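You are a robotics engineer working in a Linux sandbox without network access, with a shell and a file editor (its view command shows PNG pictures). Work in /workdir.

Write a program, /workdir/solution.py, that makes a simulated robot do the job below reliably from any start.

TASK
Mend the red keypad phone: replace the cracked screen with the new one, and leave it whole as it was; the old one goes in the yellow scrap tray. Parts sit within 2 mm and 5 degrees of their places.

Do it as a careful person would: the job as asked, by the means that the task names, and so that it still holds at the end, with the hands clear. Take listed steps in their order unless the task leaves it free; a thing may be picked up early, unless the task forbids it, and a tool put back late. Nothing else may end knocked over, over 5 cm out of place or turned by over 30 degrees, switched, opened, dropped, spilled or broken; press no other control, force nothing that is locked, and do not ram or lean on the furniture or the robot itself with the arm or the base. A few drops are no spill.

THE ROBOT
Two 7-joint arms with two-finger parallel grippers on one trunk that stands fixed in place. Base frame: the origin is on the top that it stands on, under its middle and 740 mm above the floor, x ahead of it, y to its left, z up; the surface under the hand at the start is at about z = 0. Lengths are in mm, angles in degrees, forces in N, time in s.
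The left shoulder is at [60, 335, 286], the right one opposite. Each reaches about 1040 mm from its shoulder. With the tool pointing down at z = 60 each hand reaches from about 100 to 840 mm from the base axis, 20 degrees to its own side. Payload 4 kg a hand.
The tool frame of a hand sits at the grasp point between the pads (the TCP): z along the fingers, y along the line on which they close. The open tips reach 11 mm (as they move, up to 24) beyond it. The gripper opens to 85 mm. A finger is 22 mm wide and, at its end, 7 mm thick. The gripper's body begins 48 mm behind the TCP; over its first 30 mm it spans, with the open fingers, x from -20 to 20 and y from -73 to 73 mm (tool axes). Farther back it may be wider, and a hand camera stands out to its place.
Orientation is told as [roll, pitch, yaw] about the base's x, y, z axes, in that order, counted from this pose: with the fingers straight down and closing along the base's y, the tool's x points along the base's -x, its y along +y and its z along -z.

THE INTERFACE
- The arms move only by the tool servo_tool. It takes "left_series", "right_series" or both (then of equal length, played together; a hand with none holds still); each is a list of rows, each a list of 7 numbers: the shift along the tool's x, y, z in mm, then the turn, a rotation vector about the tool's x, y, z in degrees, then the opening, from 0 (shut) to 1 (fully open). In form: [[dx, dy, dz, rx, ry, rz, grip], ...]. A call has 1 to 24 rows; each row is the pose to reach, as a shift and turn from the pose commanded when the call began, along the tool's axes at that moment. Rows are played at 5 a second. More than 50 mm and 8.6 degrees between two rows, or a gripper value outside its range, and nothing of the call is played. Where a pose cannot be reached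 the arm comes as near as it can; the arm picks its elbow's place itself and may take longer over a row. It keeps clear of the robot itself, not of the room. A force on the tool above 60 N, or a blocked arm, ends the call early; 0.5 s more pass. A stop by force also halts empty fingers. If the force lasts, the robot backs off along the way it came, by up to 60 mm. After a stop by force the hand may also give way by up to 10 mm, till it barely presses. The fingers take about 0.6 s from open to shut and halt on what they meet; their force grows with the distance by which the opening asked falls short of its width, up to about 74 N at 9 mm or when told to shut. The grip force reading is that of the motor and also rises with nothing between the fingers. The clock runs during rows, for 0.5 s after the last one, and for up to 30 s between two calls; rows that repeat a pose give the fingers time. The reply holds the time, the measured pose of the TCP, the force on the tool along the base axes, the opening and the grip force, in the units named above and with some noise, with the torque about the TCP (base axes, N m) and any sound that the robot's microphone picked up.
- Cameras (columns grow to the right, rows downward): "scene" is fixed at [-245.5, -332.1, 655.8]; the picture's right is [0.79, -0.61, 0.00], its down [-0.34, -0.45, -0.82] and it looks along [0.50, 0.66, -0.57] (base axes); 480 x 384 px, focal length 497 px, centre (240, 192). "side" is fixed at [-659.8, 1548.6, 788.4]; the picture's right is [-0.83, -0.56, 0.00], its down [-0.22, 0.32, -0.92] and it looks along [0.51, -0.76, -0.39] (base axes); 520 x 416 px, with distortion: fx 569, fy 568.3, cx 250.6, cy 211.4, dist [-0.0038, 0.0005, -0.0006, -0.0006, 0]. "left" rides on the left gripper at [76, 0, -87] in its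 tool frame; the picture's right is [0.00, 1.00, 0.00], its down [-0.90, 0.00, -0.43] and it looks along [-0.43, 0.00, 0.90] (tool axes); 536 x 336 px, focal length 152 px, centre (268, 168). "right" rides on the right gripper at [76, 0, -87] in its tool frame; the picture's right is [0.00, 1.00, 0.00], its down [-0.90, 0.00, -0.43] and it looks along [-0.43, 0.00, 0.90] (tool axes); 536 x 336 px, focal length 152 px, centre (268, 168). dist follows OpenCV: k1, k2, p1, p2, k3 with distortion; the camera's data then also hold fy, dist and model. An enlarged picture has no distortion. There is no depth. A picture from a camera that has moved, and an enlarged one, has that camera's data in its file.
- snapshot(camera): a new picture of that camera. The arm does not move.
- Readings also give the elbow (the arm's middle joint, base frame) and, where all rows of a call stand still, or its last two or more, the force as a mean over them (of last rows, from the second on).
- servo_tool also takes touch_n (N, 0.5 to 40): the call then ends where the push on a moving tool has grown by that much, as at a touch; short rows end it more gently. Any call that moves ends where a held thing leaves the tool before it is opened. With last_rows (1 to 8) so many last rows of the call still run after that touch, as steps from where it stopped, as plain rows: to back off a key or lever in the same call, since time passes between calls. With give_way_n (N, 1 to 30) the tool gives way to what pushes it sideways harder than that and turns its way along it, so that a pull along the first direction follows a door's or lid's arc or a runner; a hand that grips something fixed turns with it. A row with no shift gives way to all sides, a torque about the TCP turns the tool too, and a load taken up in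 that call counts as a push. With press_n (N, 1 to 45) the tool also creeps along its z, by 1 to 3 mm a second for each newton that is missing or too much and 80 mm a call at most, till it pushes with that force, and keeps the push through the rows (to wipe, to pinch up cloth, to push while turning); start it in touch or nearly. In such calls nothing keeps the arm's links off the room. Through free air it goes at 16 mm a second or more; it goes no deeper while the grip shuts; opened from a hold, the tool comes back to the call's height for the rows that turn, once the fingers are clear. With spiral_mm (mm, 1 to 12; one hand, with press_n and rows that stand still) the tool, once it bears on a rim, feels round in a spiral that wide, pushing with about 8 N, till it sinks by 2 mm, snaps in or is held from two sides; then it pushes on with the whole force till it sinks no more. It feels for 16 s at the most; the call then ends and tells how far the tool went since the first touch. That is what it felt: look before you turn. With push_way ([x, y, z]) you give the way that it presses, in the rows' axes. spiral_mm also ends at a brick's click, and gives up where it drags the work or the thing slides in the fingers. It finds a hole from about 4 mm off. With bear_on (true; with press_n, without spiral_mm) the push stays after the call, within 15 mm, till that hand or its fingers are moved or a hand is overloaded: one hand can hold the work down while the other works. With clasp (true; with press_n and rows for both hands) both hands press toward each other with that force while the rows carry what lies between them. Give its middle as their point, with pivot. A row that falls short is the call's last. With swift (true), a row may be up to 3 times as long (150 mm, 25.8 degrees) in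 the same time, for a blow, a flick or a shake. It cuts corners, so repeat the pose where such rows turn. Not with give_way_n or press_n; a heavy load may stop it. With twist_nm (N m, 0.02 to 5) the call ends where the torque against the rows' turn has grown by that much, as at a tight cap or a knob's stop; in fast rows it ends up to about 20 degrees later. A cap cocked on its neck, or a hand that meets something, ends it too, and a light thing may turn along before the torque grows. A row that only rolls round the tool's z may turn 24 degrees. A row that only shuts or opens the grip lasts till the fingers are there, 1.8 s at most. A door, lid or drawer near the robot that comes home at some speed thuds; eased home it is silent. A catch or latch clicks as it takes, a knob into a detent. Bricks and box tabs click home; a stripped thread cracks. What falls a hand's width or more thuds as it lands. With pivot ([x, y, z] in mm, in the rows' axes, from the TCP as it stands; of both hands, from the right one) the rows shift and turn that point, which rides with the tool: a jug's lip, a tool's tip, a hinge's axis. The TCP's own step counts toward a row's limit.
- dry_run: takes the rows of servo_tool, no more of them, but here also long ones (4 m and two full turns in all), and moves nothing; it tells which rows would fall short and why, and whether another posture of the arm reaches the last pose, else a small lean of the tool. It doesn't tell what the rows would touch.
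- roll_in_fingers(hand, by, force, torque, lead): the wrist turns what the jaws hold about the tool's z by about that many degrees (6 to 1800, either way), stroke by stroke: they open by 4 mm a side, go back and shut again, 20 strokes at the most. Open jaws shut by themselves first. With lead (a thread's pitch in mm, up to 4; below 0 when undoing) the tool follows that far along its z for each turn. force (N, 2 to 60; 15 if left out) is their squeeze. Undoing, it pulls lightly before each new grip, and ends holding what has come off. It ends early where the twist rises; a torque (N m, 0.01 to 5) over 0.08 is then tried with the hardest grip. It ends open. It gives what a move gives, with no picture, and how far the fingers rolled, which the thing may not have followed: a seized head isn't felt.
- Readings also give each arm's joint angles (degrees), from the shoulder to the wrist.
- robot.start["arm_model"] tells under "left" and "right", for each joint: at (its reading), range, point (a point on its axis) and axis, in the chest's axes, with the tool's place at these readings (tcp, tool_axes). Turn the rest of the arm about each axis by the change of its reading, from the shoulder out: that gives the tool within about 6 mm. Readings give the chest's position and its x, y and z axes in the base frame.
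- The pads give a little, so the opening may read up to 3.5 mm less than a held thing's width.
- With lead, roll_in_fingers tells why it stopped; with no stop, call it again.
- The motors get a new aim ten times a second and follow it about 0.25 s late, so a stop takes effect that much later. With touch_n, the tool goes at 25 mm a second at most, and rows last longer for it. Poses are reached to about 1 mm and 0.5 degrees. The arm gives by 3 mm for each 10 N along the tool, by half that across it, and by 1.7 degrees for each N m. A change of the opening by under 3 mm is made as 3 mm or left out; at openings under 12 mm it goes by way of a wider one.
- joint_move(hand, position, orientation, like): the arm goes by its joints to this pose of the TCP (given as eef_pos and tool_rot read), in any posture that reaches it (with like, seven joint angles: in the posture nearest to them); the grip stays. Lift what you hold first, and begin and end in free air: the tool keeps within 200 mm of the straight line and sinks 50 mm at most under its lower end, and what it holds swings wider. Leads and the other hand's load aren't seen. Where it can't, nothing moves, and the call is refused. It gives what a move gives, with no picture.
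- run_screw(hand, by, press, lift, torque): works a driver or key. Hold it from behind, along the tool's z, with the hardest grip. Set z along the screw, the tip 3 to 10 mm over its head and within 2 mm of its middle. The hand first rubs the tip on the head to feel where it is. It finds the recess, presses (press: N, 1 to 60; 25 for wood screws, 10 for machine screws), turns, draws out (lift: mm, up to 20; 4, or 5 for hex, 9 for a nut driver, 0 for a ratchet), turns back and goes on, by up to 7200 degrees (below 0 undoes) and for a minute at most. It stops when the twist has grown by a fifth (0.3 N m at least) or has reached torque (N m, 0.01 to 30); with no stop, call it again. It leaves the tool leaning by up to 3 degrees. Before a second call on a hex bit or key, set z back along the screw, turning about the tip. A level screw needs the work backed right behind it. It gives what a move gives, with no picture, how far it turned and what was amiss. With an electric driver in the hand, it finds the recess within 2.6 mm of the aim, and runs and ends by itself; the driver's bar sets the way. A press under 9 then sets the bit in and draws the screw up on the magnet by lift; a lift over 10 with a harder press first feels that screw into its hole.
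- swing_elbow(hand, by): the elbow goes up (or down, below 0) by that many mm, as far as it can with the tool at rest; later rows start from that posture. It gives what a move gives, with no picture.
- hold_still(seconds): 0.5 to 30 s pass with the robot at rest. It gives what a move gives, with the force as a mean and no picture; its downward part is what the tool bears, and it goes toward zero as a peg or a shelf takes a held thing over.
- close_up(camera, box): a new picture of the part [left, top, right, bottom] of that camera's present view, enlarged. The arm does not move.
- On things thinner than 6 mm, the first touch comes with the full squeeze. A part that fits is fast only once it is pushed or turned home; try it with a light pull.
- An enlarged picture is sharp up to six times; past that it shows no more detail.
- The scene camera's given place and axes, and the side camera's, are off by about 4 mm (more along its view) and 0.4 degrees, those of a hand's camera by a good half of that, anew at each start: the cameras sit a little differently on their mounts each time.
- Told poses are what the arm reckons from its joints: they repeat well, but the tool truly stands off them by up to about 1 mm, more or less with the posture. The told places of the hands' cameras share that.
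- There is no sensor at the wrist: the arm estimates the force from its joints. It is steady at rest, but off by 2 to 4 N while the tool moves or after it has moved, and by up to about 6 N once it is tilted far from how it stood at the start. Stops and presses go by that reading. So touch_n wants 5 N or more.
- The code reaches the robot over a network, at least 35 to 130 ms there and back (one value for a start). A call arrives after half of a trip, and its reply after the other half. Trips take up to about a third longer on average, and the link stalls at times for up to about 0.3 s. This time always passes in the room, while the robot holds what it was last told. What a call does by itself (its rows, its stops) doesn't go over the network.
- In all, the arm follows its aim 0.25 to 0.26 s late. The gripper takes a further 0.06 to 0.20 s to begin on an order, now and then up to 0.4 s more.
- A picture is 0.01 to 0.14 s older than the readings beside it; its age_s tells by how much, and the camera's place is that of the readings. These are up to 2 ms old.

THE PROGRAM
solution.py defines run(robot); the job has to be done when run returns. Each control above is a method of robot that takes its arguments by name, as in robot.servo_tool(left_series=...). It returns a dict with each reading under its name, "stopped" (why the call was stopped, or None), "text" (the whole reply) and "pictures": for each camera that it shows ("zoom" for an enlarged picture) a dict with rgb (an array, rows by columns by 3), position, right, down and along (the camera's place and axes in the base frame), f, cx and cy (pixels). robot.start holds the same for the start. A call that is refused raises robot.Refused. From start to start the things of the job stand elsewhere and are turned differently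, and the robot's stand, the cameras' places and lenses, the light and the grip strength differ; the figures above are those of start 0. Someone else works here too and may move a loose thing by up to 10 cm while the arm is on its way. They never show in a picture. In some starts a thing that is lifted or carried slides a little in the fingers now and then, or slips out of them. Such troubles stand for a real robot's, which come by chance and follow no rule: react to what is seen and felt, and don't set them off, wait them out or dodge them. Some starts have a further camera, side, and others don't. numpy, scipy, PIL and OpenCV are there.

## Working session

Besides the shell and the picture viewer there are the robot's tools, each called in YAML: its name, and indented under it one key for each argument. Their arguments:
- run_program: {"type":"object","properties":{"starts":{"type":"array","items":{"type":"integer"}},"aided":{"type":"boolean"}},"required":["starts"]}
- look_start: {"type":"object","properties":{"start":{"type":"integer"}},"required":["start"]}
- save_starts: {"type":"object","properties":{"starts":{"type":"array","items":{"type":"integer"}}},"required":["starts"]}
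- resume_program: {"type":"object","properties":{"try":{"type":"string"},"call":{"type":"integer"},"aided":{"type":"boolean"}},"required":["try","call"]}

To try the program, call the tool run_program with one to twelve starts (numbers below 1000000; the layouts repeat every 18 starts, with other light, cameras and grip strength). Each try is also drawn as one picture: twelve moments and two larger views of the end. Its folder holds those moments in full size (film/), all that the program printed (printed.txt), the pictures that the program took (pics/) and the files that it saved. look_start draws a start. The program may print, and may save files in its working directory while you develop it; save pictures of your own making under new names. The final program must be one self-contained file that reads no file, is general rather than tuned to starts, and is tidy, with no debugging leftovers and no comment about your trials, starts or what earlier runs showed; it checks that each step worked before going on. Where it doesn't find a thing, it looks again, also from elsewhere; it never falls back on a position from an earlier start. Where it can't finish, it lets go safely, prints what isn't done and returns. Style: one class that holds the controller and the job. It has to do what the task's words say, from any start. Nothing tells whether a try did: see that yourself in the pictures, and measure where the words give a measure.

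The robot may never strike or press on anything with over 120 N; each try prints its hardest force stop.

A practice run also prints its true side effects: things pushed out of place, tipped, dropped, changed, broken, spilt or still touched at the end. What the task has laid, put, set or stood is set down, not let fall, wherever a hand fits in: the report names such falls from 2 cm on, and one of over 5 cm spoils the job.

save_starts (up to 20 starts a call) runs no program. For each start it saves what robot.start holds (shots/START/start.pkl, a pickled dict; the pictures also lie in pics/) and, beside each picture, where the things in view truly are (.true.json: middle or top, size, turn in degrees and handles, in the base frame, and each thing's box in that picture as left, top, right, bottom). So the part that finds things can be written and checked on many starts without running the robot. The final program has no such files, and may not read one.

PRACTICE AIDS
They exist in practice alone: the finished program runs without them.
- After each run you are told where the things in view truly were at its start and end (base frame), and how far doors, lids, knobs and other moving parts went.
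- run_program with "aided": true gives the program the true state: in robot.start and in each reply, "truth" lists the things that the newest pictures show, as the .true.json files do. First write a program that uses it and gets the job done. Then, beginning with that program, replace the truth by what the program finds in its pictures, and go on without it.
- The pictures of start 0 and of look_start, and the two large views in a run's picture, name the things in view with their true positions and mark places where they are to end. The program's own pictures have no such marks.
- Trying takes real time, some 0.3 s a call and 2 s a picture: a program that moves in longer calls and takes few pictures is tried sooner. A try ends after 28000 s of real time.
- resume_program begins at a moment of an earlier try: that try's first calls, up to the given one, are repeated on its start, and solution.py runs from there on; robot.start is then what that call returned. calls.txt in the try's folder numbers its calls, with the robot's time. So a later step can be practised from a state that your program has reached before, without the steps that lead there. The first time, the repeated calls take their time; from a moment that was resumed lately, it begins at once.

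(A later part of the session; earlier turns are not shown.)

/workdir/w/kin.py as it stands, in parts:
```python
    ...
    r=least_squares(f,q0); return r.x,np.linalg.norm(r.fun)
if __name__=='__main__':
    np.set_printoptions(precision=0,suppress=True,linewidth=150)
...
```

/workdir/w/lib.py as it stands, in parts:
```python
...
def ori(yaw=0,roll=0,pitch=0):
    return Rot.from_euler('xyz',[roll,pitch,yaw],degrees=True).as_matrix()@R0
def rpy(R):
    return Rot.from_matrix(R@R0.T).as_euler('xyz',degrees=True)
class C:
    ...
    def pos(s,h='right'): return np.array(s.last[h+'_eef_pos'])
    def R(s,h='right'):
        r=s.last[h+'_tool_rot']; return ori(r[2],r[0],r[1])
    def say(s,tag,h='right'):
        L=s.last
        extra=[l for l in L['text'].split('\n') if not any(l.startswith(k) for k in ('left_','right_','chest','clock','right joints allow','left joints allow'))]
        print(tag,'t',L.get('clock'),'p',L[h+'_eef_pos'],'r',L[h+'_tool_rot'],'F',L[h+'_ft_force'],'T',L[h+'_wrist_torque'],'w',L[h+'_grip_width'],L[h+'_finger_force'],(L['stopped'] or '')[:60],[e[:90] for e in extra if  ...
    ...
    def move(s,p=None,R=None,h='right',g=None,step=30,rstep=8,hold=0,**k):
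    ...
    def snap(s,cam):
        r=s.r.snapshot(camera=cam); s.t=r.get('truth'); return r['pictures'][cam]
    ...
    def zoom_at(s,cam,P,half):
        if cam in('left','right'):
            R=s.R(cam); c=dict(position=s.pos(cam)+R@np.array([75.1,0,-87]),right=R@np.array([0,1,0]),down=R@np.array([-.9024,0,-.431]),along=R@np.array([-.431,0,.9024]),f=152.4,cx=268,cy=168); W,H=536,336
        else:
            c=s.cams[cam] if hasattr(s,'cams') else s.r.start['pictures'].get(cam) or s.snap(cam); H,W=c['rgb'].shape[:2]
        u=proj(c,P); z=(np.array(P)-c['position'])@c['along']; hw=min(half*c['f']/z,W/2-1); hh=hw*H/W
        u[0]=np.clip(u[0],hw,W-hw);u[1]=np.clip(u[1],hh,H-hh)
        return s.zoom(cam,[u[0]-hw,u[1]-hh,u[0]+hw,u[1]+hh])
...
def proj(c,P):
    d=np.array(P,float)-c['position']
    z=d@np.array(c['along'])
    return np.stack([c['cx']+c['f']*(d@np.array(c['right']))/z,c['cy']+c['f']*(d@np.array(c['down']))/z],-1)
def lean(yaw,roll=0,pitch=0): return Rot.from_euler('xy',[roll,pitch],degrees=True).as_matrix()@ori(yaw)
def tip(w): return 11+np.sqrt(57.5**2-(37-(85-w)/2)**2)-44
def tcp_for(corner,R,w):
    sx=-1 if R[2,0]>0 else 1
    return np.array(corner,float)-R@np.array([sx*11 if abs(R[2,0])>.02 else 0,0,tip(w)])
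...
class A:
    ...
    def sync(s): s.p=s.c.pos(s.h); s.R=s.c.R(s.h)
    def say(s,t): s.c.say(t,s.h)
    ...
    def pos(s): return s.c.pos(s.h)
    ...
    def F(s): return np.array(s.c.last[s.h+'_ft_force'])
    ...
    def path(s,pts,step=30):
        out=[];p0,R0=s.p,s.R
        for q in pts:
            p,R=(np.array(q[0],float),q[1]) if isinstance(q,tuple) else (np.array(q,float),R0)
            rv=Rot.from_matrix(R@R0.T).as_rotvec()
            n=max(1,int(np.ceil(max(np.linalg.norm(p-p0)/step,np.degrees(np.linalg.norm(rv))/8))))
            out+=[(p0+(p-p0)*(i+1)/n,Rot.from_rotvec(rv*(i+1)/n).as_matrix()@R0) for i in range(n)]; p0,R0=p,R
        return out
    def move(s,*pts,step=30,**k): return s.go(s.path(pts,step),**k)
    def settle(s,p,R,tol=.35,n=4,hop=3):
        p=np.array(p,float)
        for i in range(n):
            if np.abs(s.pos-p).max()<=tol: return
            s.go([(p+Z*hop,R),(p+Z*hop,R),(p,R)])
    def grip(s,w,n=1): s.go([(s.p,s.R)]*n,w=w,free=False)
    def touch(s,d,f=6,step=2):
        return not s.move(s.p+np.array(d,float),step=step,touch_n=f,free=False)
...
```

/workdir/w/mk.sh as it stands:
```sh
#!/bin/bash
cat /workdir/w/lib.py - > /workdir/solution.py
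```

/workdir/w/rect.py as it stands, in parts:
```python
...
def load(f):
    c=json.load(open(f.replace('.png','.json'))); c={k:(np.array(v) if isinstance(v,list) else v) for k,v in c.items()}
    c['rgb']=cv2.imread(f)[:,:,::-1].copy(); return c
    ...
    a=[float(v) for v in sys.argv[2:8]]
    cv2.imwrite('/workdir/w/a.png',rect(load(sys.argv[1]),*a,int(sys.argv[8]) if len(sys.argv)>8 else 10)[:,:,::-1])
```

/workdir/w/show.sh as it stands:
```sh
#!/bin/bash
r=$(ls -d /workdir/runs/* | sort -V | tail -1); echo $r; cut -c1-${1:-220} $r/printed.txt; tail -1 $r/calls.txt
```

```bash
cd /workdir; w/mk.sh <<'EOF'
import pickle
class Stop(Exception): pass
def run(robot):
    c=C(robot); L=A(c,'left'); Rt=A(c,'right'); R=lean(90,-50); RR=lean(-90,50); shots=[]
    def T(name):
        for t in (c.t or []):
            if name in t['name']: return t
    def pic(tag,a,P,half,name=None):
        p=c.zoom_at(a.h,P,half) if half else c.snap(a.h)
        shots.append(dict(tag=tag,hand=a.h,cam=p,pos=a.pos,R=c.R(a.h),w=a.w,truth=c.t))
        t=T(name) if name else None
        if t: print('   ',tag,t['centre'],t['yaw'],t['tilt'],a.pos,a.w)
        return t
    def heard(): return [l[7:] for l in c.last['text'].split('\n') if l.startswith('heard')]
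    def land(a,p,R,tol=.3): 
        a.move((p+Z*3,R),step=8); a.move(p); a.settle(p,R,tol,6)
    def carry(a,name,w,*pts):
        ok=a.move(*pts,step=20)
        if not ok or abs(a.w-w)>2:
            print('LOST',name,c.last['clock'],a.pos,a.w,heard(),c.last['stopped']); a.move(a.p+Z*40); pic('lost',a,None,0,name); pic('lost2',a,a.pos-Z*70,110,name); raise Stop
    def tap(P,w=28):
        q=tcp_for(P,R,w); L.move((q+Z*5,R),w=w); L.touch(-Z*9,step=1.5); z=L.pos[2]-q[2]+P[2]; L.move(q+Z*6); return round(z,2)
    seat={}; slot={}
    def pull(name,y,z,w,px,py,pz,half,lift):
        p=tcp_for([175,y,z+dz],R,w)
        L.move((p+Z*20,R),w=w+9); pic(name+':seat',L,[175,y-5,z],half,name)
        if name=='plate':
            z0=tap([175,y,21.4]); print('plate top',z0)
            for d in (1.6,1.8,1.5,1.9,1.4,2.0):
                p=tcp_for([175,y,z0-d],R,28); L.move(p+Z*4,w=42); L.settle(p,R,.2,8); zz=L.pos[2]; L.grip(24); print('  depth',round(d+p[2]-zz,2),L.w)
                if L.w>32:
                    L.move(L.p+Z*8,step=4); pic('plate:test',L,[175,y,28],50); t=T('cracked')
                    if L.w>32 and (t is None or t['centre'][2]<20): L.move(p,step=4); break
                    L.move(p+Z*.5,step=4); L.grip(42)
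        else:
            land(L,p,R); L.grip(w-11)
        seat[name]=L.pos; pic(name+':grip',L,[175,y-5,z],half,name)
        z0=L.pos[2]
        if name in('cover','frame','board'):
            for i in range(12):
                L.move(L.p+Z*1.5,free=False)
                if L.pos[2]>z0+2: break
            L.sync()
        carry(L,name,w,p+Z*lift); pic(name+':up',L,[175,y-5,z+lift],half,name)
        q=tcp_for([px,py,pz],R,w)
        carry(L,name,w,[175,min(q[1],450 if px>200 else 999),p[2]+lift],[q[0],q[1],p[2]+lift],q+Z*5); L.settle(q+Z*5,R); L.touch(-Z*10); slot[name]=L.pos
        pic(name+':set',L,[px,py-5,pz],half,name)
        L.grip(w+9); L.move(L.p+Z*20); pic(name+':rest',L,[px,py-5,pz],half,name)
        L.move(L.p+Z*15,[175,450,75],[175,390,75])
    def put(name,w,h,half,lift,y):
        g=slot[name]; s=seat[name]
        L.move([175,450,75],[g[0],g[1],75],g+Z*20,w=w+9); pic(name+':rest2',L,g+[0,-15,-20],half,name)
        land(L,g,R); off=L.pos-g; L.grip(w-11)
        carry(L,name,w,[g[0],g[1],s[2]+lift],[175,min(g[1],450 if g[0]>200 else 999),s[2]+lift],s+Z*lift); pic(name+':up2',L,[175,y-5,35],half,name)
        for d in ((0,0),(-.5,0),(.5,0),(0,.6),(0,-.6),(-1,0),(1,0),(0,0)):
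            p=s+off+[d[0],d[1],0]
            L.move((p+Z*(h+1),R),step=4); L.settle(p+Z*h,R,.25)
            L.touch(-Z*(h+3),step=1.5); e=L.pos-s-off; print('  ',name,d,e)
            pic(name+':in',L,[175,y-5,25],half)
            if e[2]<(.7 if w==34 else 1.9): break
        else: raise Stop
        if w!=34:
            F0=L.F
            for i in range(16):
                L.move(L.p-Z*1.2,free=False)
                if heard() or (L.F-F0)[2]>50: break
            print('  press',L.F-F0,heard(),L.pos-s-off); L.move(L.pos,free=False); L.sync()
        L.grip(w+9); L.move(L.p+Z*20); pic(name+':done',L,[175,y-5,25],half,name)
    def transfer(name,P,yaw,Q,qyaw,via):
        Rg=Rot.from_euler('z',yaw+90,degrees=True).as_matrix()@RR; Rq=Rot.from_euler('z',qyaw+90,degrees=True).as_matrix()@RR
        p=tcp_for(P,Rg,34); Rt.move((p+Z*40,Rg),p+Z*20,w=46); t=pic(name+':hover',Rt,P,55,name)
        p=tcp_for([t['centre'][0],t['centre'][1],P[2]],Rg,34); land(Rt,p,Rg,.5); Rt.grip(23); pic(name+':grip',Rt,P,55,name)
        q=tcp_for(Q,Rq,34)
        carry(Rt,name,34,[p[0],p[1],58],*via,([q[0],q[1],58],Rq),q+Z*5); pic(name+':there',Rt,Q,70,name); Rt.touch(-Z*10); Rt.say('set'); Rt.grip(44); Rt.move(Rt.p+Z*40); pic(name+':left',Rt,Q,90,name)
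    try:
        pic('start',L,None,0); pic('start',Rt,None,0)
        for a in (L,Rt):
            a.grip(40); pic('fingers',a,a.pos+c.R(a.h)@[11,0,5],50)
        L.move(([400,620,300],ori(0)),([250,560,200],lean(70,-30)),([200,480,100],R),w=56); pic('wide',L,None,0); L.move([175,390,90]); pic('wide',L,None,0)
        dz=tap([175,345,32])-32; print('dz',dz)
        pull('cover',340,27.5,48,52,540,21.5,85,16)
        pull('frame',335,19.5,48,117,535,13.5,85,16)
        pull('board',340,19.5,39,177,547,9,85,12)
        pull('plate',366,20.2,34,235,577,11,50,12)
        pull('cracked',366,17.5,34,235,502,11.5,50,15)
        pic('empty',L,[175,360,17],50)
        L.move([175,480,110],[150,640,170])
        Rt.move(([330,0,280],lean(-45,15)),([260,130,160],RR)); t=pic('wide',Rt,None,0,'new screen')
        Rt.move([240,300,120],[240,470,90])
        transfer('cracked',[235,502,11.7],-90,[80,155,4.7],-55,[[240,260,58]])
        Rt.move(([200,150,130],RR)); t=pic('wide',Rt,None,0,'new screen') or t
        transfer('new screen',t['centre'][:2]+[11.7],t['yaw'],[235,502,11.7],-90,[([245,400,58],RR)])
        Rt.move([240,300,120],[260,100,180])
        L.move([175,480,110],[235,513,70]); t=pic('new:find',L,[235,502,14],60,'new screen')
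        slot['new screen']=slot['cracked']+[t['centre'][0]-235,t['centre'][1]-502,0]; seat['new screen']=seat['cracked']
        put('new screen',34,6,50,15,366)
        put('plate',34,3,50,12,366)
        put('board',39,5,85,12,340)
        put('frame',48,8,85,16,340)
        put('cover',48,12,85,16,340)
        L.move([175,450,120]); print('DONE')
    except Stop: print('STOPPED')
    pickle.dump(shots,open('shots.pkl','wb'))
EOF
```

```text
(no output)
```

run_program:
  starts: [2]
  aided: true

```text
start 2: the program ran to its end; ended at 219 s after 209 calls; force stops 0; side effects: kp screen is still touched; picture: runs/019_start2/film.png
truly, at the start (base frame, mm): new screen middle [213.0, 168.0, 13.0], turned -90.0 degrees; inner frame middle [175.0, 340.0, 24.0], turned -90.0 degrees; red battery cover middle [175.0, 340.0, 24.0], turned -90.0 degrees; yellow scrap tray top [80.0, 155.0, 4.0], turned -90.0 degrees; keypad phone leaflet middle [472.0, 265.0, 133.0], turned -95.0 degrees; screen rest middle [208.0, 168.0, 6.0], turned -90.0 degrees; ribbed rest middle [155.0, 540.0, 6.0], turned -90.0 degrees; yellow scrap tray middle [80.0, 155.0, 13.0], turned -90.0 degrees
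truly, at the end (base frame, mm): key mat middle [175.0, 315.0, 19.0], turned -90.0 degrees; new screen middle [176.0, 366.0, 22.0], turned -89.0 degrees; backing plate middle [235.0, 577.0, 12.0], turned -90.0 degrees; keypad battery middle [115.0, 521.0, 23.0], turned -89.0 degrees; red faceplate middle [175.0, 340.0, 19.0], turned -90.0 degrees; keypad board middle [177.0, 548.0, 12.0], turned -90.0 degrees; inner frame middle [115.0, 540.0, 18.0], turned -89.0 degrees; red battery cover middle [49.0, 539.0, 19.0], turned -90.0 degrees; cracked screen middle [80.0, 155.0, 6.0], turned -55.0 degrees; yellow scrap tray top [80.0, 155.0, 4.0], turned -90.0 degrees; ribbed rest middle [155.0, 540.0, 6.0], turned -90.0 degrees; screen rest middle [208.0, 168.0, 6.0], turned -90.0 degrees; yellow scrap tray middle [80.0, 155.0, 13.0], turned -90.0 degrees; keypad phone leaflet middle [472.0, 265.0, 133.0], turned -95.0 degrees
, 340.0, 35.0] -90.0 0 [175.2 350.6  54.1] 38.9
    board:set [177.0, 547.0, 12.0] -91.0 0 [177.2 557.8  31.3] 38.9
    board:rest [177.0, 548.0, 12.0] -90.0 0 [177.  557.5  51.3] 48.4
    plate:seat [175.0, 366.0, 21.0] -90.0 0 [175.  376.6  63.3] 43.6
plate top 20.93
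  depth 1.5 34.0
    plate:grip [175.0, 365.0, 21.0] -90.0 0 [174.5 376.9  43.5] 34.0
    plate:up [175.0, 366.0, 32.0] -90.0 0 [174.8 377.3  54.5] 34.0
    plate:set [235.0, 577.0, 12.0] -90.0 0 [234.9 588.3  34.6] 34.0
    plate:rest [235.0, 577.0, 12.0] -90.0 0 [235.3 588.   54.2] 43.2
    cracked:seat [175.0, 366.0, 18.0] -90.0 0 [175.7 376.1  61. ] 43.2
    cracked:grip [175.0, 366.0, 18.0] -90.0 0 [175.4 376.9  40.6] 34.0
    cracked:up [175.0, 366.0, 33.0] -90.0 0 [174.9 376.7  55.7] 34.0
    cracked:set [235.0, 502.0, 13.0] -90.0 0 [235.4 513.   35.4] 34.0
    cracked:rest [235.0, 502.0, 13.0] -90.0 0 [235.4 513.   55.2] 43.6
    wide [213.0, 168.0, 13.0] -90.0 0 [260.2 129.7 159.5] 40.0
    cracked:hover [235.0, 502.0, 13.0] -90.0 0 [235.1 491.3  55.6] 46.1
    cracked:grip [235.0, 502.0, 13.0] -90.0 0 [235.4 490.9  35.5] 34.0
    cracked:there [81.0, 155.0, 11.0] -55.0 0 [ 86.9 145.7  33.5] 34.0
set t 140.2 p [86.4, 146.1, 28.6] r [0.0, 50.0, -54.9] F [2.6, -0.4, 0.6] T [-0.16, 0.43, 0.43] w 34.0 70.8 stopped in row 5 (right hand): the force on the tool changed []
    cracked:left [80.0, 155.0, 6.0] -55.0 0 [ 86.8 145.7  68.4] 44.5
    wide [213.0, 168.0, 13.0] -90.0 0 [200.3 149.7 129.7] 44.5
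    new screen:hover [213.0, 168.0, 13.0] -90.0 0 [213.2 157.2  54.9] 44.5
    new screen:grip [213.0, 168.0, 13.0] -90.0 1 [212.9 157.2  35. ] 34.0
    new screen:there [235.0, 502.0, 18.0] -90.0 2 [235.7 491.6  40.2] 34.0
set t 154.8 p [235.8, 491.1, 34.8] r [-0.4, 50.1, -90.3] F [2.8, -1.1, 1.7] T [-0.04, 0.31, 0.36] w 34.0 66.5 stopped in row 5 (right hand): the force on the tool changed []
    new screen:left [236.0, 502.0, 13.0] -90.0 0 [235.1 491.   74.2] 44.5
    new:find [236.0, 502.0, 13.0] -90.0 0 [235.7 512.   70. ] 43.6
    new screen:rest2 [236.0, 502.0, 13.0] -90.0 0 [236.6 512.7  55. ] 43.6
    new screen:up2 [175.0, 366.0, 34.0] -89.0 0 [175.2 376.9  56.3] 34.0
   new screen (0, 0) [ 0.3 -0.2  4.2]
   new screen (-0.5, 0) [-0.1  0.2  4. ]
   new screen (0.5, 0) [ 0.4 -0.1  4.5]
   new screen (0, 0.6) [-0.1  0.4  3.8]
   new screen (0, -0.6) [ 0.2 -1.1  4.5]
   new screen (-1, 0) [-0.6  0.8  1.7]
   new screen (1, 0) [ 0.7 -0.2  4.6]
   new screen (0, 0) [0.2 0.3 4.1]
STOPPED
```

```bash
cd /workdir; w/show.sh 150 | grep -v ':'
```

```text
/workdir/runs/019_start2
dz -0.1700000000000017
plate top 20.93
  depth 1.5 34.0
    wide [213.0, 168.0, 13.0] -90.0 0 [260.2 129.7 159.5] 40.0
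    wide [213.0, 168.0, 13.0] -90.0 0 [200.3 149.7 129.7] 44.5
   new screen (0, 0) [ 0.3 -0.2  4.2]
   new screen (-0.5, 0) [-0.1  0.2  4. ]
   new screen (0.5, 0) [ 0.4 -0.1  4.5]
   new screen (0, 0.6) [-0.1  0.4  3.8]
   new screen (0, -0.6) [ 0.2 -1.1  4.5]
   new screen (-1, 0) [-0.6  0.8  1.7]
   new screen (1, 0) [ 0.7 -0.2  4.6]
   new screen (0, 0) [0.2 0.3 4.1]
STOPPED
209 218.9 s close_up
```

```bash
cd /workdir; cat > w/sh.py <<'EOF'
import pickle,sys,numpy as np,cv2
def shots(run): return pickle.load(open(f'/workdir/runs/{run}/shots.pkl','rb'))
def grid(ims,cols,scale=1,out='/workdir/w/a.png'):
    ims=[cv2.resize(i,None,fx=scale,fy=scale,interpolation=cv2.INTER_AREA if scale<1 else cv2.INTER_CUBIC) for i in ims]
    h=max(i.shape[0] for i in ims); w=max(i.shape[1] for i in ims); M=np.zeros((h*((len(ims)+cols-1)//cols),w*cols,3),np.uint8)
    for k,i in enumerate(ims): M[k//cols*h:k//cols*h+i.shape[0],k%cols*w:k%cols*w+i.shape[1]]=i
    cv2.imwrite(out,M[:,:,::-1])
if __name__=='__main__':
    S=shots(sys.argv[1])
    if len(sys.argv)==2: print([(i,s['tag']) for i,s in enumerate(S)])
    else:
        ims=[]
        for i in map(int,sys.argv[4:]):
            im=S[i]['cam']['rgb'].copy(); cv2.putText(im,f"{i} {S[i]['tag']}",(2,14),0,.5,(255,0,255)); ims.append(im)
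        grid(ims,int(sys.argv[2]),float(sys.argv[3]))
EOF
python3 w/sh.py 019_start2; python3 w/sh.py 019_start2 3 1 2 3 4 5 29 32 34 39 45
```

```text
[(0, 'start'), (1, 'start'), (2, 'fingers'), (3, 'fingers'), (4, 'wide'), (5, 'wide'), (6, 'cover:seat'), (7, 'cover:grip'), (8, 'cover:up'), (9, 'cover:set'), (10, 'cover:rest'), (11, 'frame:seat'), (12, 'frame:grip'), (13, 'frame:up'), (14, 'frame:set'), (15, 'frame:rest'), (16, 'board:seat'), (17, 'board:grip'), (18, 'board:up'), (19, 'board:set'), (20, 'board:rest'), (21, 'plate:seat'), (22, 'plate:test'), (23, 'plate:grip'), (24, 'plate:up'), (25, 'plate:set'), (26, 'plate:rest'), (27, 'cracked:seat'), (28, 'cracked:grip'), (29, 'cracked:up'), (30, 'cracked:set'), (31, 'cracked:rest'), (32, 'empty'), (33, 'wide'), (34, 'cracked:hover'), (35, 'cracked:grip'), (36, 'cracked:there'), (37, 'cracked:left'), (38, 'wide'), (39, 'new screen:hover'), (40, 'new screen:grip'), (41, 'new screen:there'), (42, 'new screen:left'), (43, 'new:find'), (44, 'new screen:rest2'), (45, 'new screen:up2'), (46, 'new screen:in'), (47, 'new screen:in'), (48, 'new screen:in'), (49, 'new screen:in'), (50, 'new screen:in'), (51, 'new screen:in'), (52, 'new screen:in'), (53, 'new screen:in')]
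```

View /workdir/w/a.png

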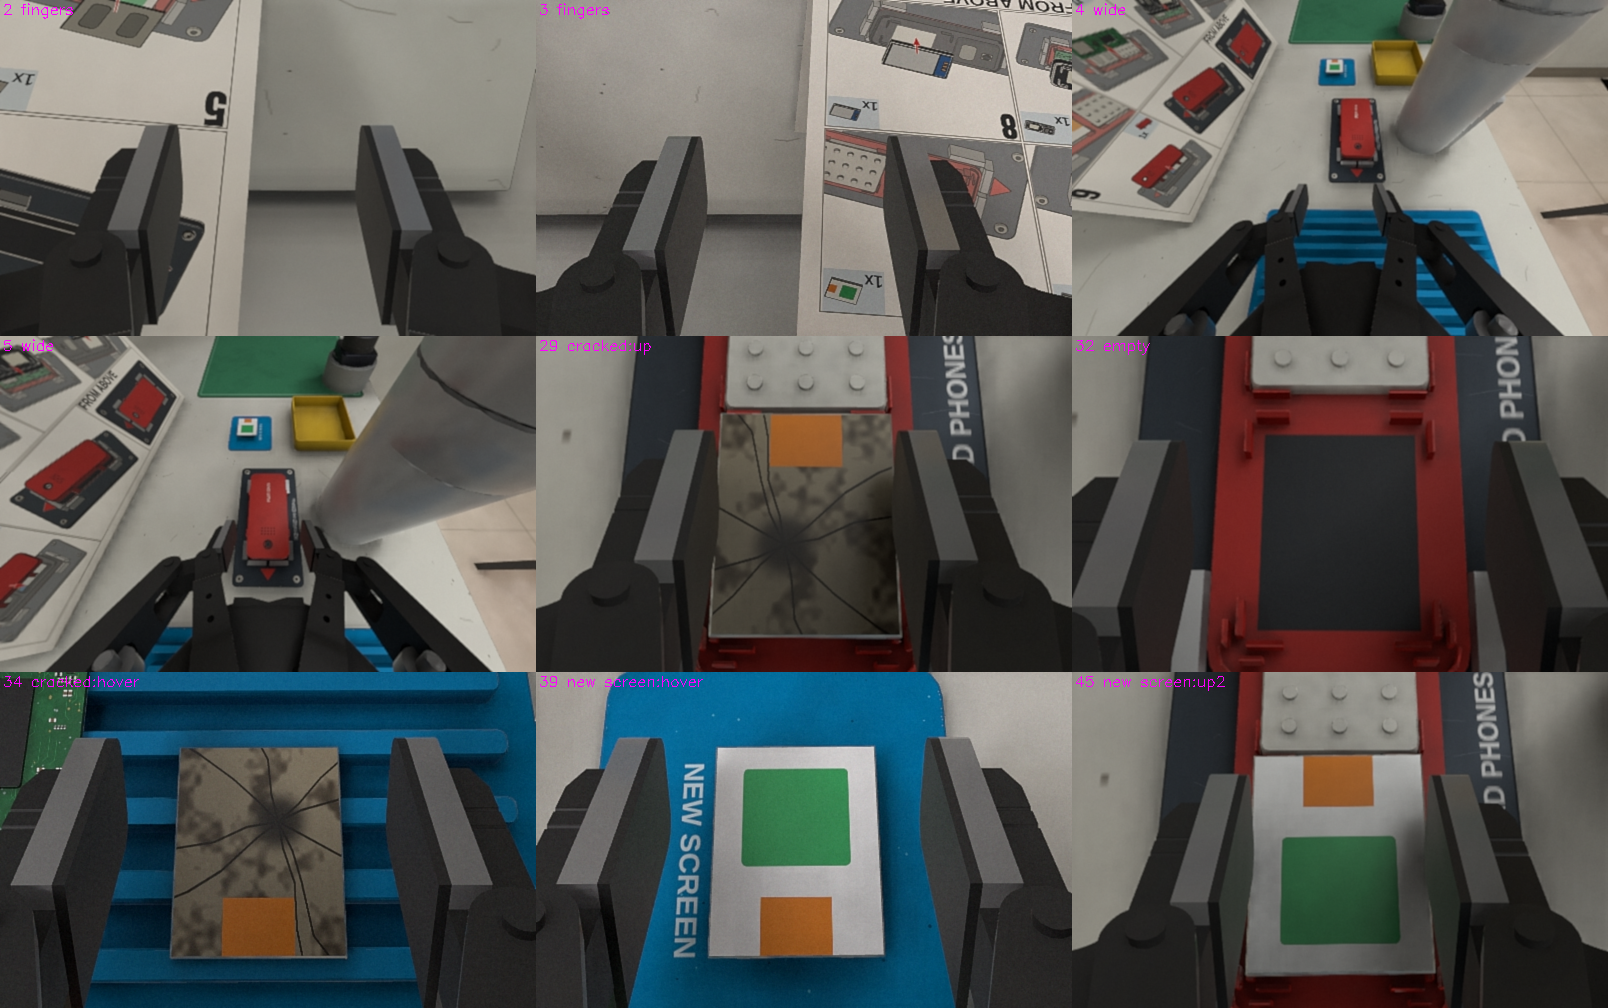

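```bash
cd /workdir; cat > w/plane.py <<'EOF'
import sys,numpy as np,cv2
sys.path.insert(0,'/workdir/w')
from lib import *; from sh import *
def plane(c,O,U,V,u0,u1,v0,v1,s,g=5):
    A,B=np.meshgrid(np.arange(u0,u1,1/s),np.arange(v1,v0,-1/s)); P=O+A[...,None]*U+B[...,None]*V
    u=proj(c,P).astype(np.float32); im=cv2.remap(c['rgb'],u[...,0]-.5,u[...,1]-.5,cv2.INTER_CUBIC)
    im=(255*(im/255.)**.7).astype(np.uint8)
    for x in range(int(np.ceil(u0/g))*g,int(u1),g):
        for y in range(int(np.ceil(v0/g))*g,int(v1),g): cv2.circle(im,(int((x-u0)*s),int((v1-y)*s)),1,(255,0,255),-1)
        if x%(2*g)==0: cv2.putText(im,str(x),(int((x-u0)*s)-8,10),0,.35,(0,255,255))
    for y in range(int(np.ceil(v0/g))*g,int(v1),g):
        if y%(2*g)==0: cv2.putText(im,str(y),(0,int((v1-y)*s)+3),0,.35,(0,255,255))
    return im
EOF
python3 - <<'EOF'
import sys; sys.path.insert(0,'/workdir/w')
from plane import *
S=shots('019_start2'); ims=[]
for i in (2,3,32):
    s=S[i]; c=s['cam']; R=s['R']; print(s['w'],tip(s['w']),R.T@(c['position']-s['pos']),c['f'],c['cx'],c['cy'],c.get('age_s'),list(c))
    ims.append(plane(c,s['pos']+R[:,0]*11,R[:,1],R[:,2],-34,34,-22,28,8))
grid(ims,3)
EOF
```

```text
40.3 22.602405523502313 [ 75.65   0.   -87.43] 592.1 268.0 70.9 0.037 ['position', 'right', 'down', 'along', 'f', 'cx', 'cy', 'age_s', 'rgb']
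40.0 22.641710972974224 [ 75.4   -0.38 -87.1 ] 592.1 268.0 70.9 0.023 ['position', 'right', 'down', 'along', 'f', 'cx', 'cy', 'age_s', 'rgb']
43.6 22.141273108262567 [ 75.49  -0.28 -86.97] 931.2 264.9 18.3 0.024 ['position', 'right', 'down', 'along', 'f', 'cx', 'cy', 'age_s', 'rgb']
```

View /workdir/w/a.png

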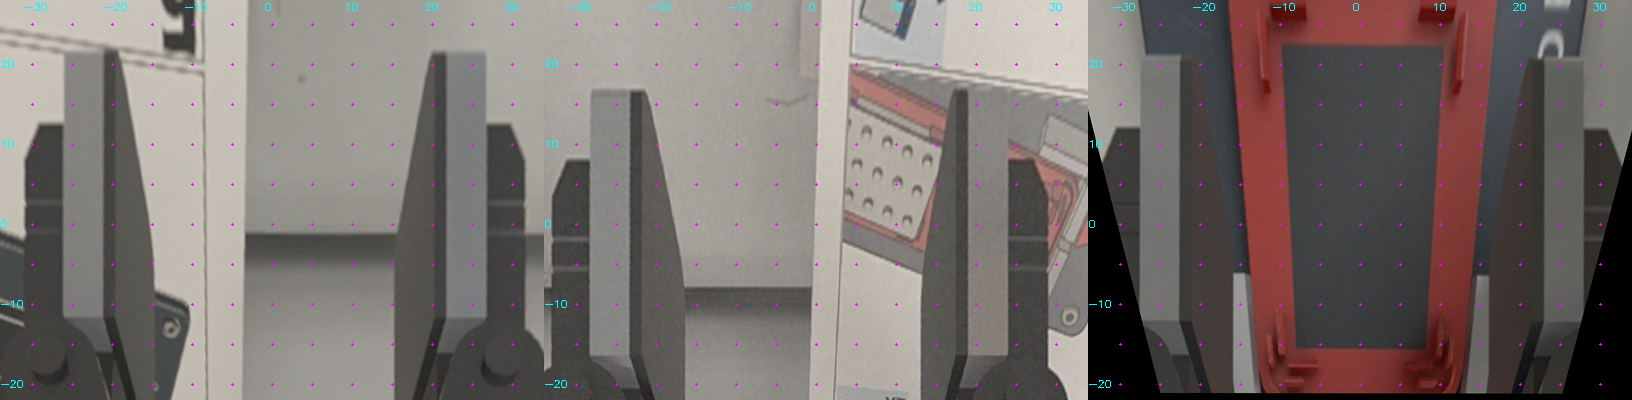

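```bash
cd /workdir; cat > w/vis0.py <<'EOF'
import sys,numpy as np,cv2
sys.path.insert(0,'/workdir/w')
from lib import *; from sh import *
from scipy.ndimage import gaussian_filter1d
from scipy.optimize import least_squares
def prof(c,P,N,T,reach,step=.08,avg=.6):
    im=np.sqrt(c['rgb'].astype(np.float32)/255)
    s=np.arange(-reach,reach+1e-6,step); acc=0
    for t in np.linspace(-avg,avg,5):
        u=proj(c,P[:,None]+s[None,:,None]*N[:,None]+t*T[:,None]).astype(np.float32)
        acc=acc+cv2.remap(im,u[...,0]-.5,u[...,1]-.5,cv2.INTER_LINEAR)/5
    return s,gaussian_filter1d(acc,1.5,axis=1,order=1)/step
def line(c,a,b,N,reach,sign=0):
    a,b=np.array(a,float),np.array(b,float); P=np.linspace(a,b,12); T=(b-a)/np.linalg.norm(b-a)
    s,d=prof(c,P,np.tile(N,(12,1)),np.tile(T,(12,1)),reach)
    r=np.linalg.norm(d,axis=2) if not sign else np.maximum(0,sign*d.sum(2))
    r=np.median(r,0); k=np.clip(r.argmax(),1,len(r)-2)
    return s[k]+(s[1]-s[0])*.5*(r[k-1]-r[k+1])/(r[k-1]-2*r[k]+r[k+1]-1e-9)
EOF
python3 - <<'EOF'
import sys; sys.path.insert(0,'/workdir/w')
from vis0 import *
S=shots('019_start2')
for i,s in enumerate(S):
    if s['tag'] in('start','wide') or not any(k in s['tag'] for k in('fingers','seat','rest','hover','empty','left','find')): continue
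    c=s['cam']; R=s['R']; w=s['w']; h=s['hand']
    m=np.array([75.5,0,-87.1]); Rc=np.array([c['right'],c['down'],c['along']]).T
    Mc=np.array([[0,1,0],[-.9024,0,-.431],[-.431,0,.9024]]).T; R=Rc@Mc.T; O=c['position']-R@m
    X,Y,Zt=R.T; dy,dz=(0,-1.3) if h=='left' else (-2,-5.8); o=[]
    for sg in (-1,1):
        P=lambda y,z:O+X*11+Y*(sg*y+dy)+Zt*(tip(w)+z+dz)
        o+=[line(c,P(w/2+1.3,-3),P(w/2+1.3,-30),sg*Y,1.5,1)+1.3, line(c,P(w/2+6.3,-12),P(w/2+6.3,-30),sg*Y,1.5,-1)+6.3, line(c,P(w/2+2,0),P(w/2+5.5,0),Zt,2)+dz, line(c,P(w/2+2,-33),P(w/2+5.5,-33),Zt,2,1)-33+dz]
    print(i,h,w,np.array(o),'mid %.2f %.2f'%((o[0]+o[4])/2,(o[1]+o[5])/2), R.T@(O-s['pos']))
EOF
```

```text
2 left 40.3 [  0.88   5.94  -1.37 -34.38   1.45   6.51  -1.41 -34.41] mid 1.17 6.22 [ 0.32  0.02 -0.17]
3 right 40.0 [  1.12   6.15  -5.76 -39.05   1.18   6.21  -4.96 -39.01] mid 1.15 6.18 [-0.03 -0.23  0.08]
6 left 57.6 [  0.5    5.62  -1.09 -34.2    1.07   6.16  -1.52 -34.31] mid 0.79 5.89 [-0.01 -0.06  0.1 ]
10 left 56.9 [  0.5    5.62  -0.59 -34.23   1.08   6.18  -1.43 -34.27] mid 0.79 5.90 [ 0.09 -0.09  0.22]
11 left 56.9 [  0.52   5.64  -1.16 -34.13   1.07   6.15  -1.17 -34.37] mid 0.79 5.90 [-0.29 -0.39  0.23]
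15 left 56.9 [  0.49   5.62  -0.66 -34.16   1.06   6.16  -0.72 -34.3 ] mid 0.78 5.89 [ 0.49 -0.39  0.06]
16 left 47.5 [  0.8    5.91  -0.99 -34.28   1.38   6.47  -0.98 -34.49] mid 1.09 6.19 [0.09 0.02 0.2 ]
20 left 48.4 [  0.72   5.79  -0.57 -34.28   1.27   6.37  -0.88 -34.41] mid 1.00 6.08 [ 0.03 -0.12  0.44]
21 left 43.6 [  0.71   5.72  -0.99 -34.27   1.28   6.28  -1.04 -34.42] mid 0.99 6.00 [ 0.03 -0.06  0.26]
26 left 43.2 [  0.66   5.66  -0.85 -34.22   1.25   6.26  -0.45 -34.39] mid 0.95 5.96 [0.21 0.09 0.34]
27 left 43.2 [  0.65   5.66  -0.97 -34.26   1.24   6.24  -1.59 -34.36] mid 0.95 5.95 [ 0.15 -0.24  0.16]
31 left 43.6 [  0.67   5.67  -0.81 -34.24   1.27   6.28  -0.92 -34.36] mid 0.97 5.98 [ 0.22 -0.44  0.29]
32 left 43.6 [  0.68   5.67  -1.   -34.23   1.32   6.29  -1.16 -34.34] mid 1.00 5.98 [-0.05 -0.15  0.11]
34 right 46.1 [  1.02   6.01  -5.69 -39.04   1.09   6.11  -5.43 -38.97] mid 1.05 6.06 [-0.02  0.36 -0.53]
37 right 44.5 [  1.1    6.12  -5.73 -39.13   1.18   6.24  -5.41 -38.93] mid 1.14 6.18 [ 0.35  0.05 -0.54]
39 right 44.5 [  1.16   6.15  -5.5  -39.1    1.16   6.18  -5.57 -38.95] mid 1.16 6.17 [ 0.16  0.49 -0.58]
42 right 44.5 [  1.11   6.14  -5.73 -39.12   1.2    6.25  -5.37 -38.99] mid 1.15 6.19 [ 0.03  0.19 -0.29]
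43 left 43.6 [  0.68   5.69  -0.65 -34.26   1.25   6.28  -0.92 -34.34] mid 0.96 5.98 [-0.13 -0.03  0.26]
44 left 43.6 [  0.69   5.69  -0.73 -34.28   1.24   6.25  -0.95 -34.35] mid 0.97 5.97 [0.6  0.07 0.16]
```

```bash
cd /workdir; python3 - <<'EOF'
import sys; sys.path.insert(0,'/workdir/w')
from plane import *
S=shots('019_start2'); ims=[]
print(S[6]['cam']['position'],list(S[6]['cam']['right']),list(S[6]['cam']['along']))
X,Y=np.array([1.,0,0]),np.array([0,1.,0])
for i,z in ((6,32),(11,31),(16,22.8),(27,19.8)):
    s=S[i]; c=dict(s['cam']); R=s['R']; c['position']=c['position']-R@[0,.29,-.9]
    ims.append(plane(c,np.array([175,340,z]),X,Y,-34,34,-72,62,6))
grid(ims,4)
EOF
```

```text
[175.3 367.7 182.6] [np.float64(-1.0), np.float64(0.0049), np.float64(0.0013)] [np.float64(-0.0032), np.float64(-0.4164), np.float64(-0.9091)]
```

View /workdir/w/a.png

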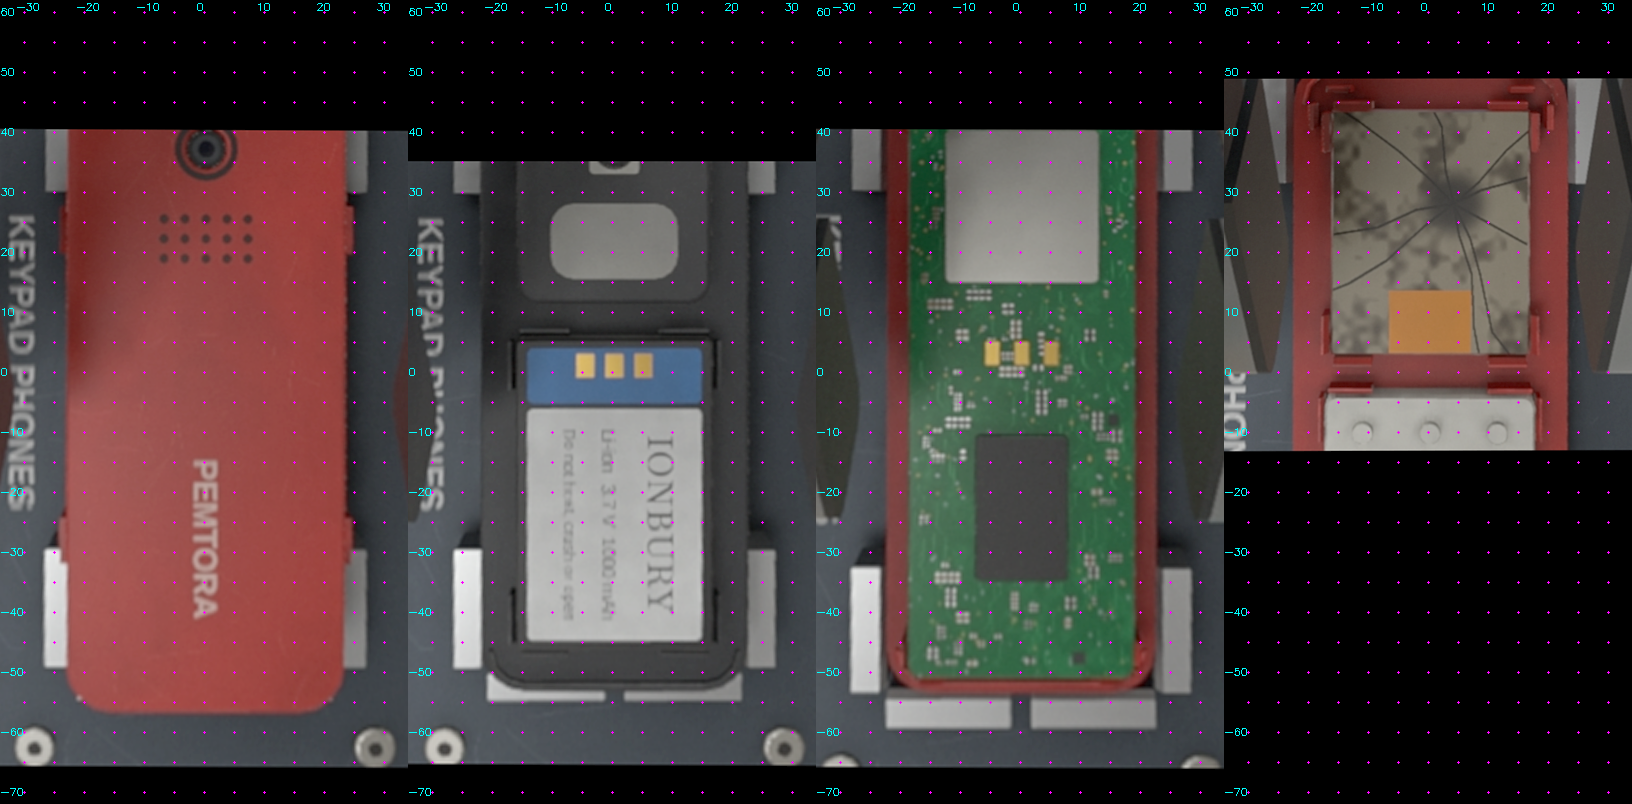

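```bash
cd /workdir; cat > w/vis.py <<'EOF'
import sys,numpy as np,cv2
sys.path.insert(0,'/workdir/w')
from lib import tip,proj,tcp_for,lean,ori,rpy
from sh import *
from scipy.ndimage import gaussian_filter1d
from scipy.spatial.transform import Rotation as Rot
np.set_printoptions(precision=2,suppress=True,linewidth=200)
X,Y,Z=np.eye(3)
def rot(v): return Rot.from_rotvec(v,degrees=True).as_matrix()
def seg(a,b,n,sign=0,gap=1.5):
    a,b=np.array(a,float),np.array(b,float); L=np.linalg.norm(b-a); k=max(2,int(L/gap)+1)
    return np.array([[*p,*n,*(b-a)/L,sign] for p in np.linspace(a,b,k)])
def box(cy,w,l,z,r=1,sign=0,cx=0,sides='lrtb',gap=1.5):
    a,b=w/2,l/2; o=dict(l=([cx-a,cy-b+r,z],[cx-a,cy+b-r,z],-X),r=([cx+a,cy-b+r,z],[cx+a,cy+b-r,z],X),t=([cx-a+r,cy+b,z],[cx+a-r,cy+b,z],Y),b=([cx-a+r,cy-b,z],[cx+a-r,cy-b,z],-Y))
    return np.vstack([seg(*o[k],sign,gap) for k in sides])
def response(c,E,p,R,reach):
    if 'root' not in c: c['root']=np.sqrt(c['rgb'].astype(np.float32)/255)
    P,N,T=E[:,:3]@R.T+p,E[:,3:6]@R.T,E[:,6:9]@R.T
    step=max(.08,reach/30); s=np.arange(-reach-4*step,reach+4.01*step,step); acc=0
    for t in (-.5,0,.5):
        u=proj(c,P[:,None]+s[None,:,None]*N[:,None]+t*T[:,None]).astype(np.float32)-.5
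        acc=acc+cv2.remap(c['root'],u[...,0],u[...,1],cv2.INTER_LINEAR,borderMode=cv2.BORDER_REPLICATE)/3
    px=np.median((P-c['position'])@c['along'])/c['f']; sig=max(step*1.2,.6*px)
    d=gaussian_filter1d(acc,sig/step,axis=1,order=1)/step*2.5*np.hypot(sig,px)
    r=np.linalg.norm(d,axis=2); r[d.sum(2)*E[:,9:]<0]=0
    H,W=c['rgb'].shape[:2]; u=proj(c,P); r[(u[:,0]<2)|(u[:,1]<2)|(u[:,0]>W-2)|(u[:,1]>H-2)]=0
    return s[4:-4],r[:,4:-4]
def peaks(s,r):
    k=(r*np.exp(-.5*(s/s[-1])**2)).argmax(1); i=np.arange(len(r)); k=np.clip(k,1,len(s)-2)
    a,b,d=r[i,k-1],r[i,k],r[i,k+1]; ok=(b>=a)&(b>=d)&(b>.04)
    return s[k]+(s[1]-s[0])*np.clip(.5*(a-d)/(a-2*b+d-1e-9),-1,1),np.where(ok,np.minimum(b/.15,1),0)
def vote(c,E,p,R,reach,turn):
    A=E[:,:3]; lever=np.cross(A,E[:,3:6])[:,2]; big=max(np.abs(lever).max(),1)
    s,r=response(c,E,p,R,reach+np.radians(turn)*big); r=r/(r+.1); st=s[1]-s[0]
    g=np.arange(-reach,reach+.01,st); best=(-1,)
    for a in np.radians(np.linspace(-turn,turn,2*int(np.radians(turn)*big/st)+1)):
        sc=np.zeros((len(g),len(g)))
        for n in np.unique(E[:,3:5].round(2),axis=0):
            m=(E[:,3:5].round(2)==n).all(1); k=np.rint((g[None]*1.0+a*lever[m,None]-s[0])/st).astype(int)
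            line=np.take_along_axis(r[m],np.clip(k,0,len(s)-1),1).sum(0); sc+=np.interp(g[:,None]*n[0]+g[None]*n[1],g,line)
        i,j=np.unravel_index(sc.argmax(),sc.shape)
        if sc[i,j]>best[0]: best=(sc[i,j],g[i],g[j],a)
    return p+R@[best[1],best[2],0],R@rot(Z*np.degrees(best[3]))
def refine(c,E,p,R,sigma,reaches=(1.2,.7,.5)):
    p0,R0=p,R
    for reach in reaches:
        off,wt=peaks(*response(c,E,p,R,reach)); P,T=E[:,:3]@R.T+p,E[:,6:9]@R.T
        M=np.cross(P+off[:,None]*(E[:,3:6]@R.T)-c['position'],T); M/=np.linalg.norm(M,axis=1)[:,None]
        for it in range(5):
            A=E[:,:3]@R.T; e=((A+p-c['position'])*M).sum(1); J=np.c_[M,np.cross(A,M)*np.pi/180]
            w=wt/(1+(e/(reach*.3))**2)/.3**2 if it else wt/.3**2
            x=np.r_[p-p0,Rot.from_matrix(R@R0.T).as_rotvec(degrees=True)]; Q=np.diag(1/np.square(sigma))
            d=-np.linalg.solve(J.T@(J*w[:,None])+Q,J.T@(w*e)+Q@x); p,R=p+d[:3],rot(d[3:])@R
    return p,R,float(np.mean(wt*(np.abs(e)<.3))),e,wt
def draw(c,E,p,R,wt=None,k=1):
    im=cv2.resize(c['rgb'],None,fx=k,fy=k)
    for i,u in enumerate(proj(c,E[:,:3]@R.T+p)): cv2.circle(im,(int(u[0]*k),int(u[1]*k)),1,(255,255,0) if wt is None or wt[i]>0 else (255,0,255),-1)
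    return im
MC=np.array([[0,1,0],[-.9024,0,-.431],[-.431,0,.9024]]).T
def tool(c,m=np.array([75.5,0,-87.1])):
    R=np.array([c['right'],c['down'],c['along']]).T@MC.T; return c['position']-R@m,R
def pads(w,L=34.7,a=2,b=7):
    o=[]
    for g in (-1,1):
        o+=[seg([g*(w/2+a),-2,0],[g*(w/2+a),-L+2,0],g*X,1),seg([g*(w/2+b),-12,0],[g*(w/2+b),-L+2,0],g*X,-1),seg([g*(w/2+a+.8),-L,0],[g*(w/2+b-.8),-L,0],Y,1,.3),seg([g*(w/2+.8),0,0],[g*(w/2+b-.8),0,0],Y,0,.5)]
    return np.vstack(o)
def calib(c,w,**k):
    O,R=tool(c); p=O+R@[11,0,tip(w)]; F=R[:,[1,2,0]]; E=pads(w,**k)
    best=None
    for back in (-6,-3,0,3,6):
        v=p-15*F[:,1]-c['position']; q,_=vote(c,E,p+v/np.linalg.norm(v)*back,F,8,0); r=refine(c,E,q,F,[50,50,50,.01,.01,.01])
        if best is None or r[2]>best[2]: best=r
    return R.T@(p-best[0]),best,E
EOF
python3 - <<'EOF'
import sys; sys.path.insert(0,'/workdir/w')
from vis import *
S=shots('019_start2')
for i in (2,3,6,16,27,32,34,39,44):
    s=S[i]; d,b,E=calib(s['cam'],s['w']); e=b[3]; wt=b[4]
    tipm=(E[:,1]==0)&(wt>0); near=(E[:,1]<-34)&(wt>0); inn=(np.abs(np.abs(E[:,0])-s['w']/2-2)<.01)&(wt>0)&(E[:,4]==0); out=(np.abs(np.abs(E[:,0])-s['w']/2-7)<.01)&(wt>0)
    print(i,s['hand'],d,round(b[2],2),np.array([np.median(e[tipm]*np.sign(E[tipm,6])),np.median(e[near]*np.sign(E[near,6])),np.median(e[inn]*np.sign(E[inn,0])),np.median(e[out]*np.sign(E[out,0]))]))
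for i,z,y in ((21,21.4,366),(27,19.8,366),(31,14.4,502),(34,14.4,502),(39,14.4,168),(44,14.4,502)):
    s=S[i]; c=dict(s['cam']); d=calib(c,s['w'])[0]; c['position']=c['position']+tool(c)[1]@d
    t=[t for t in s['truth'] if abs(t['centre'][1]-y)<3 and 'screen' in t['name'] or 'backing' in t['name'] and i==21][0]
    E=box(0,34,42,0); p,R=vote(c,E,np.array([*t['centre'][:2],z]),np.eye(3),5,2); r=refine(c,E,p,R,[50,50,50,.1,.1,50]); print(s['tag'],t['centre'],z,r[0],rpy(r[1]@np.diag([-1,1,-1])),r[2])
EOF
```

```text
2 left [ 2.25 -0.3  -2.93] 0.8 [ 0.02 -0.   -0.09  0.13]
3 right [2.45 2.03 1.66] 0.78 [-0.07  0.02 -0.04  0.15]
6 left [ 2.36 -0.23 -3.1 ] 0.66 [  nan  0.02 -0.07  0.12]
16 left [ 2.27 -0.33 -2.82] 0.49 [-0.02  0.   -0.06  0.17]
27 left [ 2.79 -0.29 -3.65] 0.81 [-0.01  0.02 -0.06  0.12]
32 left [ 2.61 -0.34 -3.43] 0.78 [-0.02  0.01 -0.08  0.11]
34 right [2.37 2.02 1.73] 0.85 [ 0.03  0.01 -0.05  0.12]
39 right [2.14 2.07 2.05] 0.73 [-0.01 -0.01 -0.06  0.1 ]
44 left [ 2.67 -0.29 -3.51] 0.87 [ 0.01  0.   -0.09  0.11]
numpy/_core/fromnumeric.py:3860: RuntimeWarning: Mean of empty slice.
  return _methods._mean(a, axis=axis, dtype=dtype,
numpy/_core/_methods.py:144: RuntimeWarning: invalid value encountered in scalar divide
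  ret = ret.dtype.type(ret / rcount)
Traceback (most recent call last):
  File "<stdin>", line 10, in <module>
KeyError: 'centre'
```

```bash
cd /workdir; python3 - <<'EOF'
import sys; sys.path.insert(0,'/workdir/w')
from vis import *
S=shots('019_start2')
for i,z,y in ((21,21.4,366),(27,19.8,366),(31,14.4,502),(34,14.4,502),(39,14.4,168),(44,14.4,502)):
    s=S[i]; c=dict(s['cam']); d=calib(c,s['w'])[0]; c['position']=c['position']+tool(c)[1]@d
    t=[t for t in s['truth'] if 'centre' in t and abs(t['centre'][1]-y)<3 and ('screen' in t['name'] and 'rest' not in t['name'] or 'backing' in t['name'] and i==21)][0]
    E=box(0,34,42,0); p,R=vote(c,E,np.array([*t['centre'][:2],z]),np.eye(3),5,2); r=refine(c,E,p,R,[50,50,50,.1,.1,50]); print(s['tag'],t['centre'],z,r[0],rpy(r[1]@np.diag([-1,1,-1])),r[2])
EOF
```

```text
plate:seat [175.0, 366.0, 21.0] 21.4 [175.15 364.33  21.46] [-0.  -0.   0.1] 0.7653061224489796
cracked:seat [175.0, 366.0, 18.0] 19.8 [175.29 364.3   20.45] [ 0.   -0.   -0.11] 0.7937035321706886
cracked:rest [235.0, 502.0, 13.0] 14.4 [235.88 500.52  15.91] [-0.01 -0.   -0.26] 0.9387755102040817
cracked:hover [235.0, 502.0, 13.0] 14.4 [235.76 502.91  15.51] [-0.01  0.    0.  ] 0.8979591836734694
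new screen:hover [213.0, 168.0, 13.0] 14.4 [213.86 169.    14.67] [ 0.01 -0.    0.27] 0.7448979591836735
new screen:rest2 [236.0, 502.0, 13.0] 14.4 [235.76 499.38  13.96] [ 0.   -0.    0.34] 0.8367346938775511
```

```bash
cd /workdir; python3 - <<'EOF'
import sys; sys.path.insert(0,'/workdir/w')
from vis import *; from plane import plane; from rect import load
ims=[]
def cal(c): c=dict(c); c['position']=c['position']+tool(c)[1]@[2.55,-.3,-3.35]; return c
for f,P in (('023',[56,541-1.7,26.2]),('046',[124,538-1.7,25]),('068',[190,548-1.7,12.2])):
    ims.append(plane(cal(load(f'runs/015_start2/pics/{f}_zoom.png')),np.array(P),X,Y,-30,30,-62,62,6))
S=shots('019_start2')
a=plane(cal(S[44]['cam']),np.array([235.76,499.38,14.]),X,Y,-30,30,-31,31,6); b=plane(cal(S[21]['cam']),np.array([175.15,364.33,21.4]),X,Y,-30,30,-31,31,6)
ims.append(np.vstack([a,b]))
grid(ims,4)
EOF
```

```text
(no output)
```

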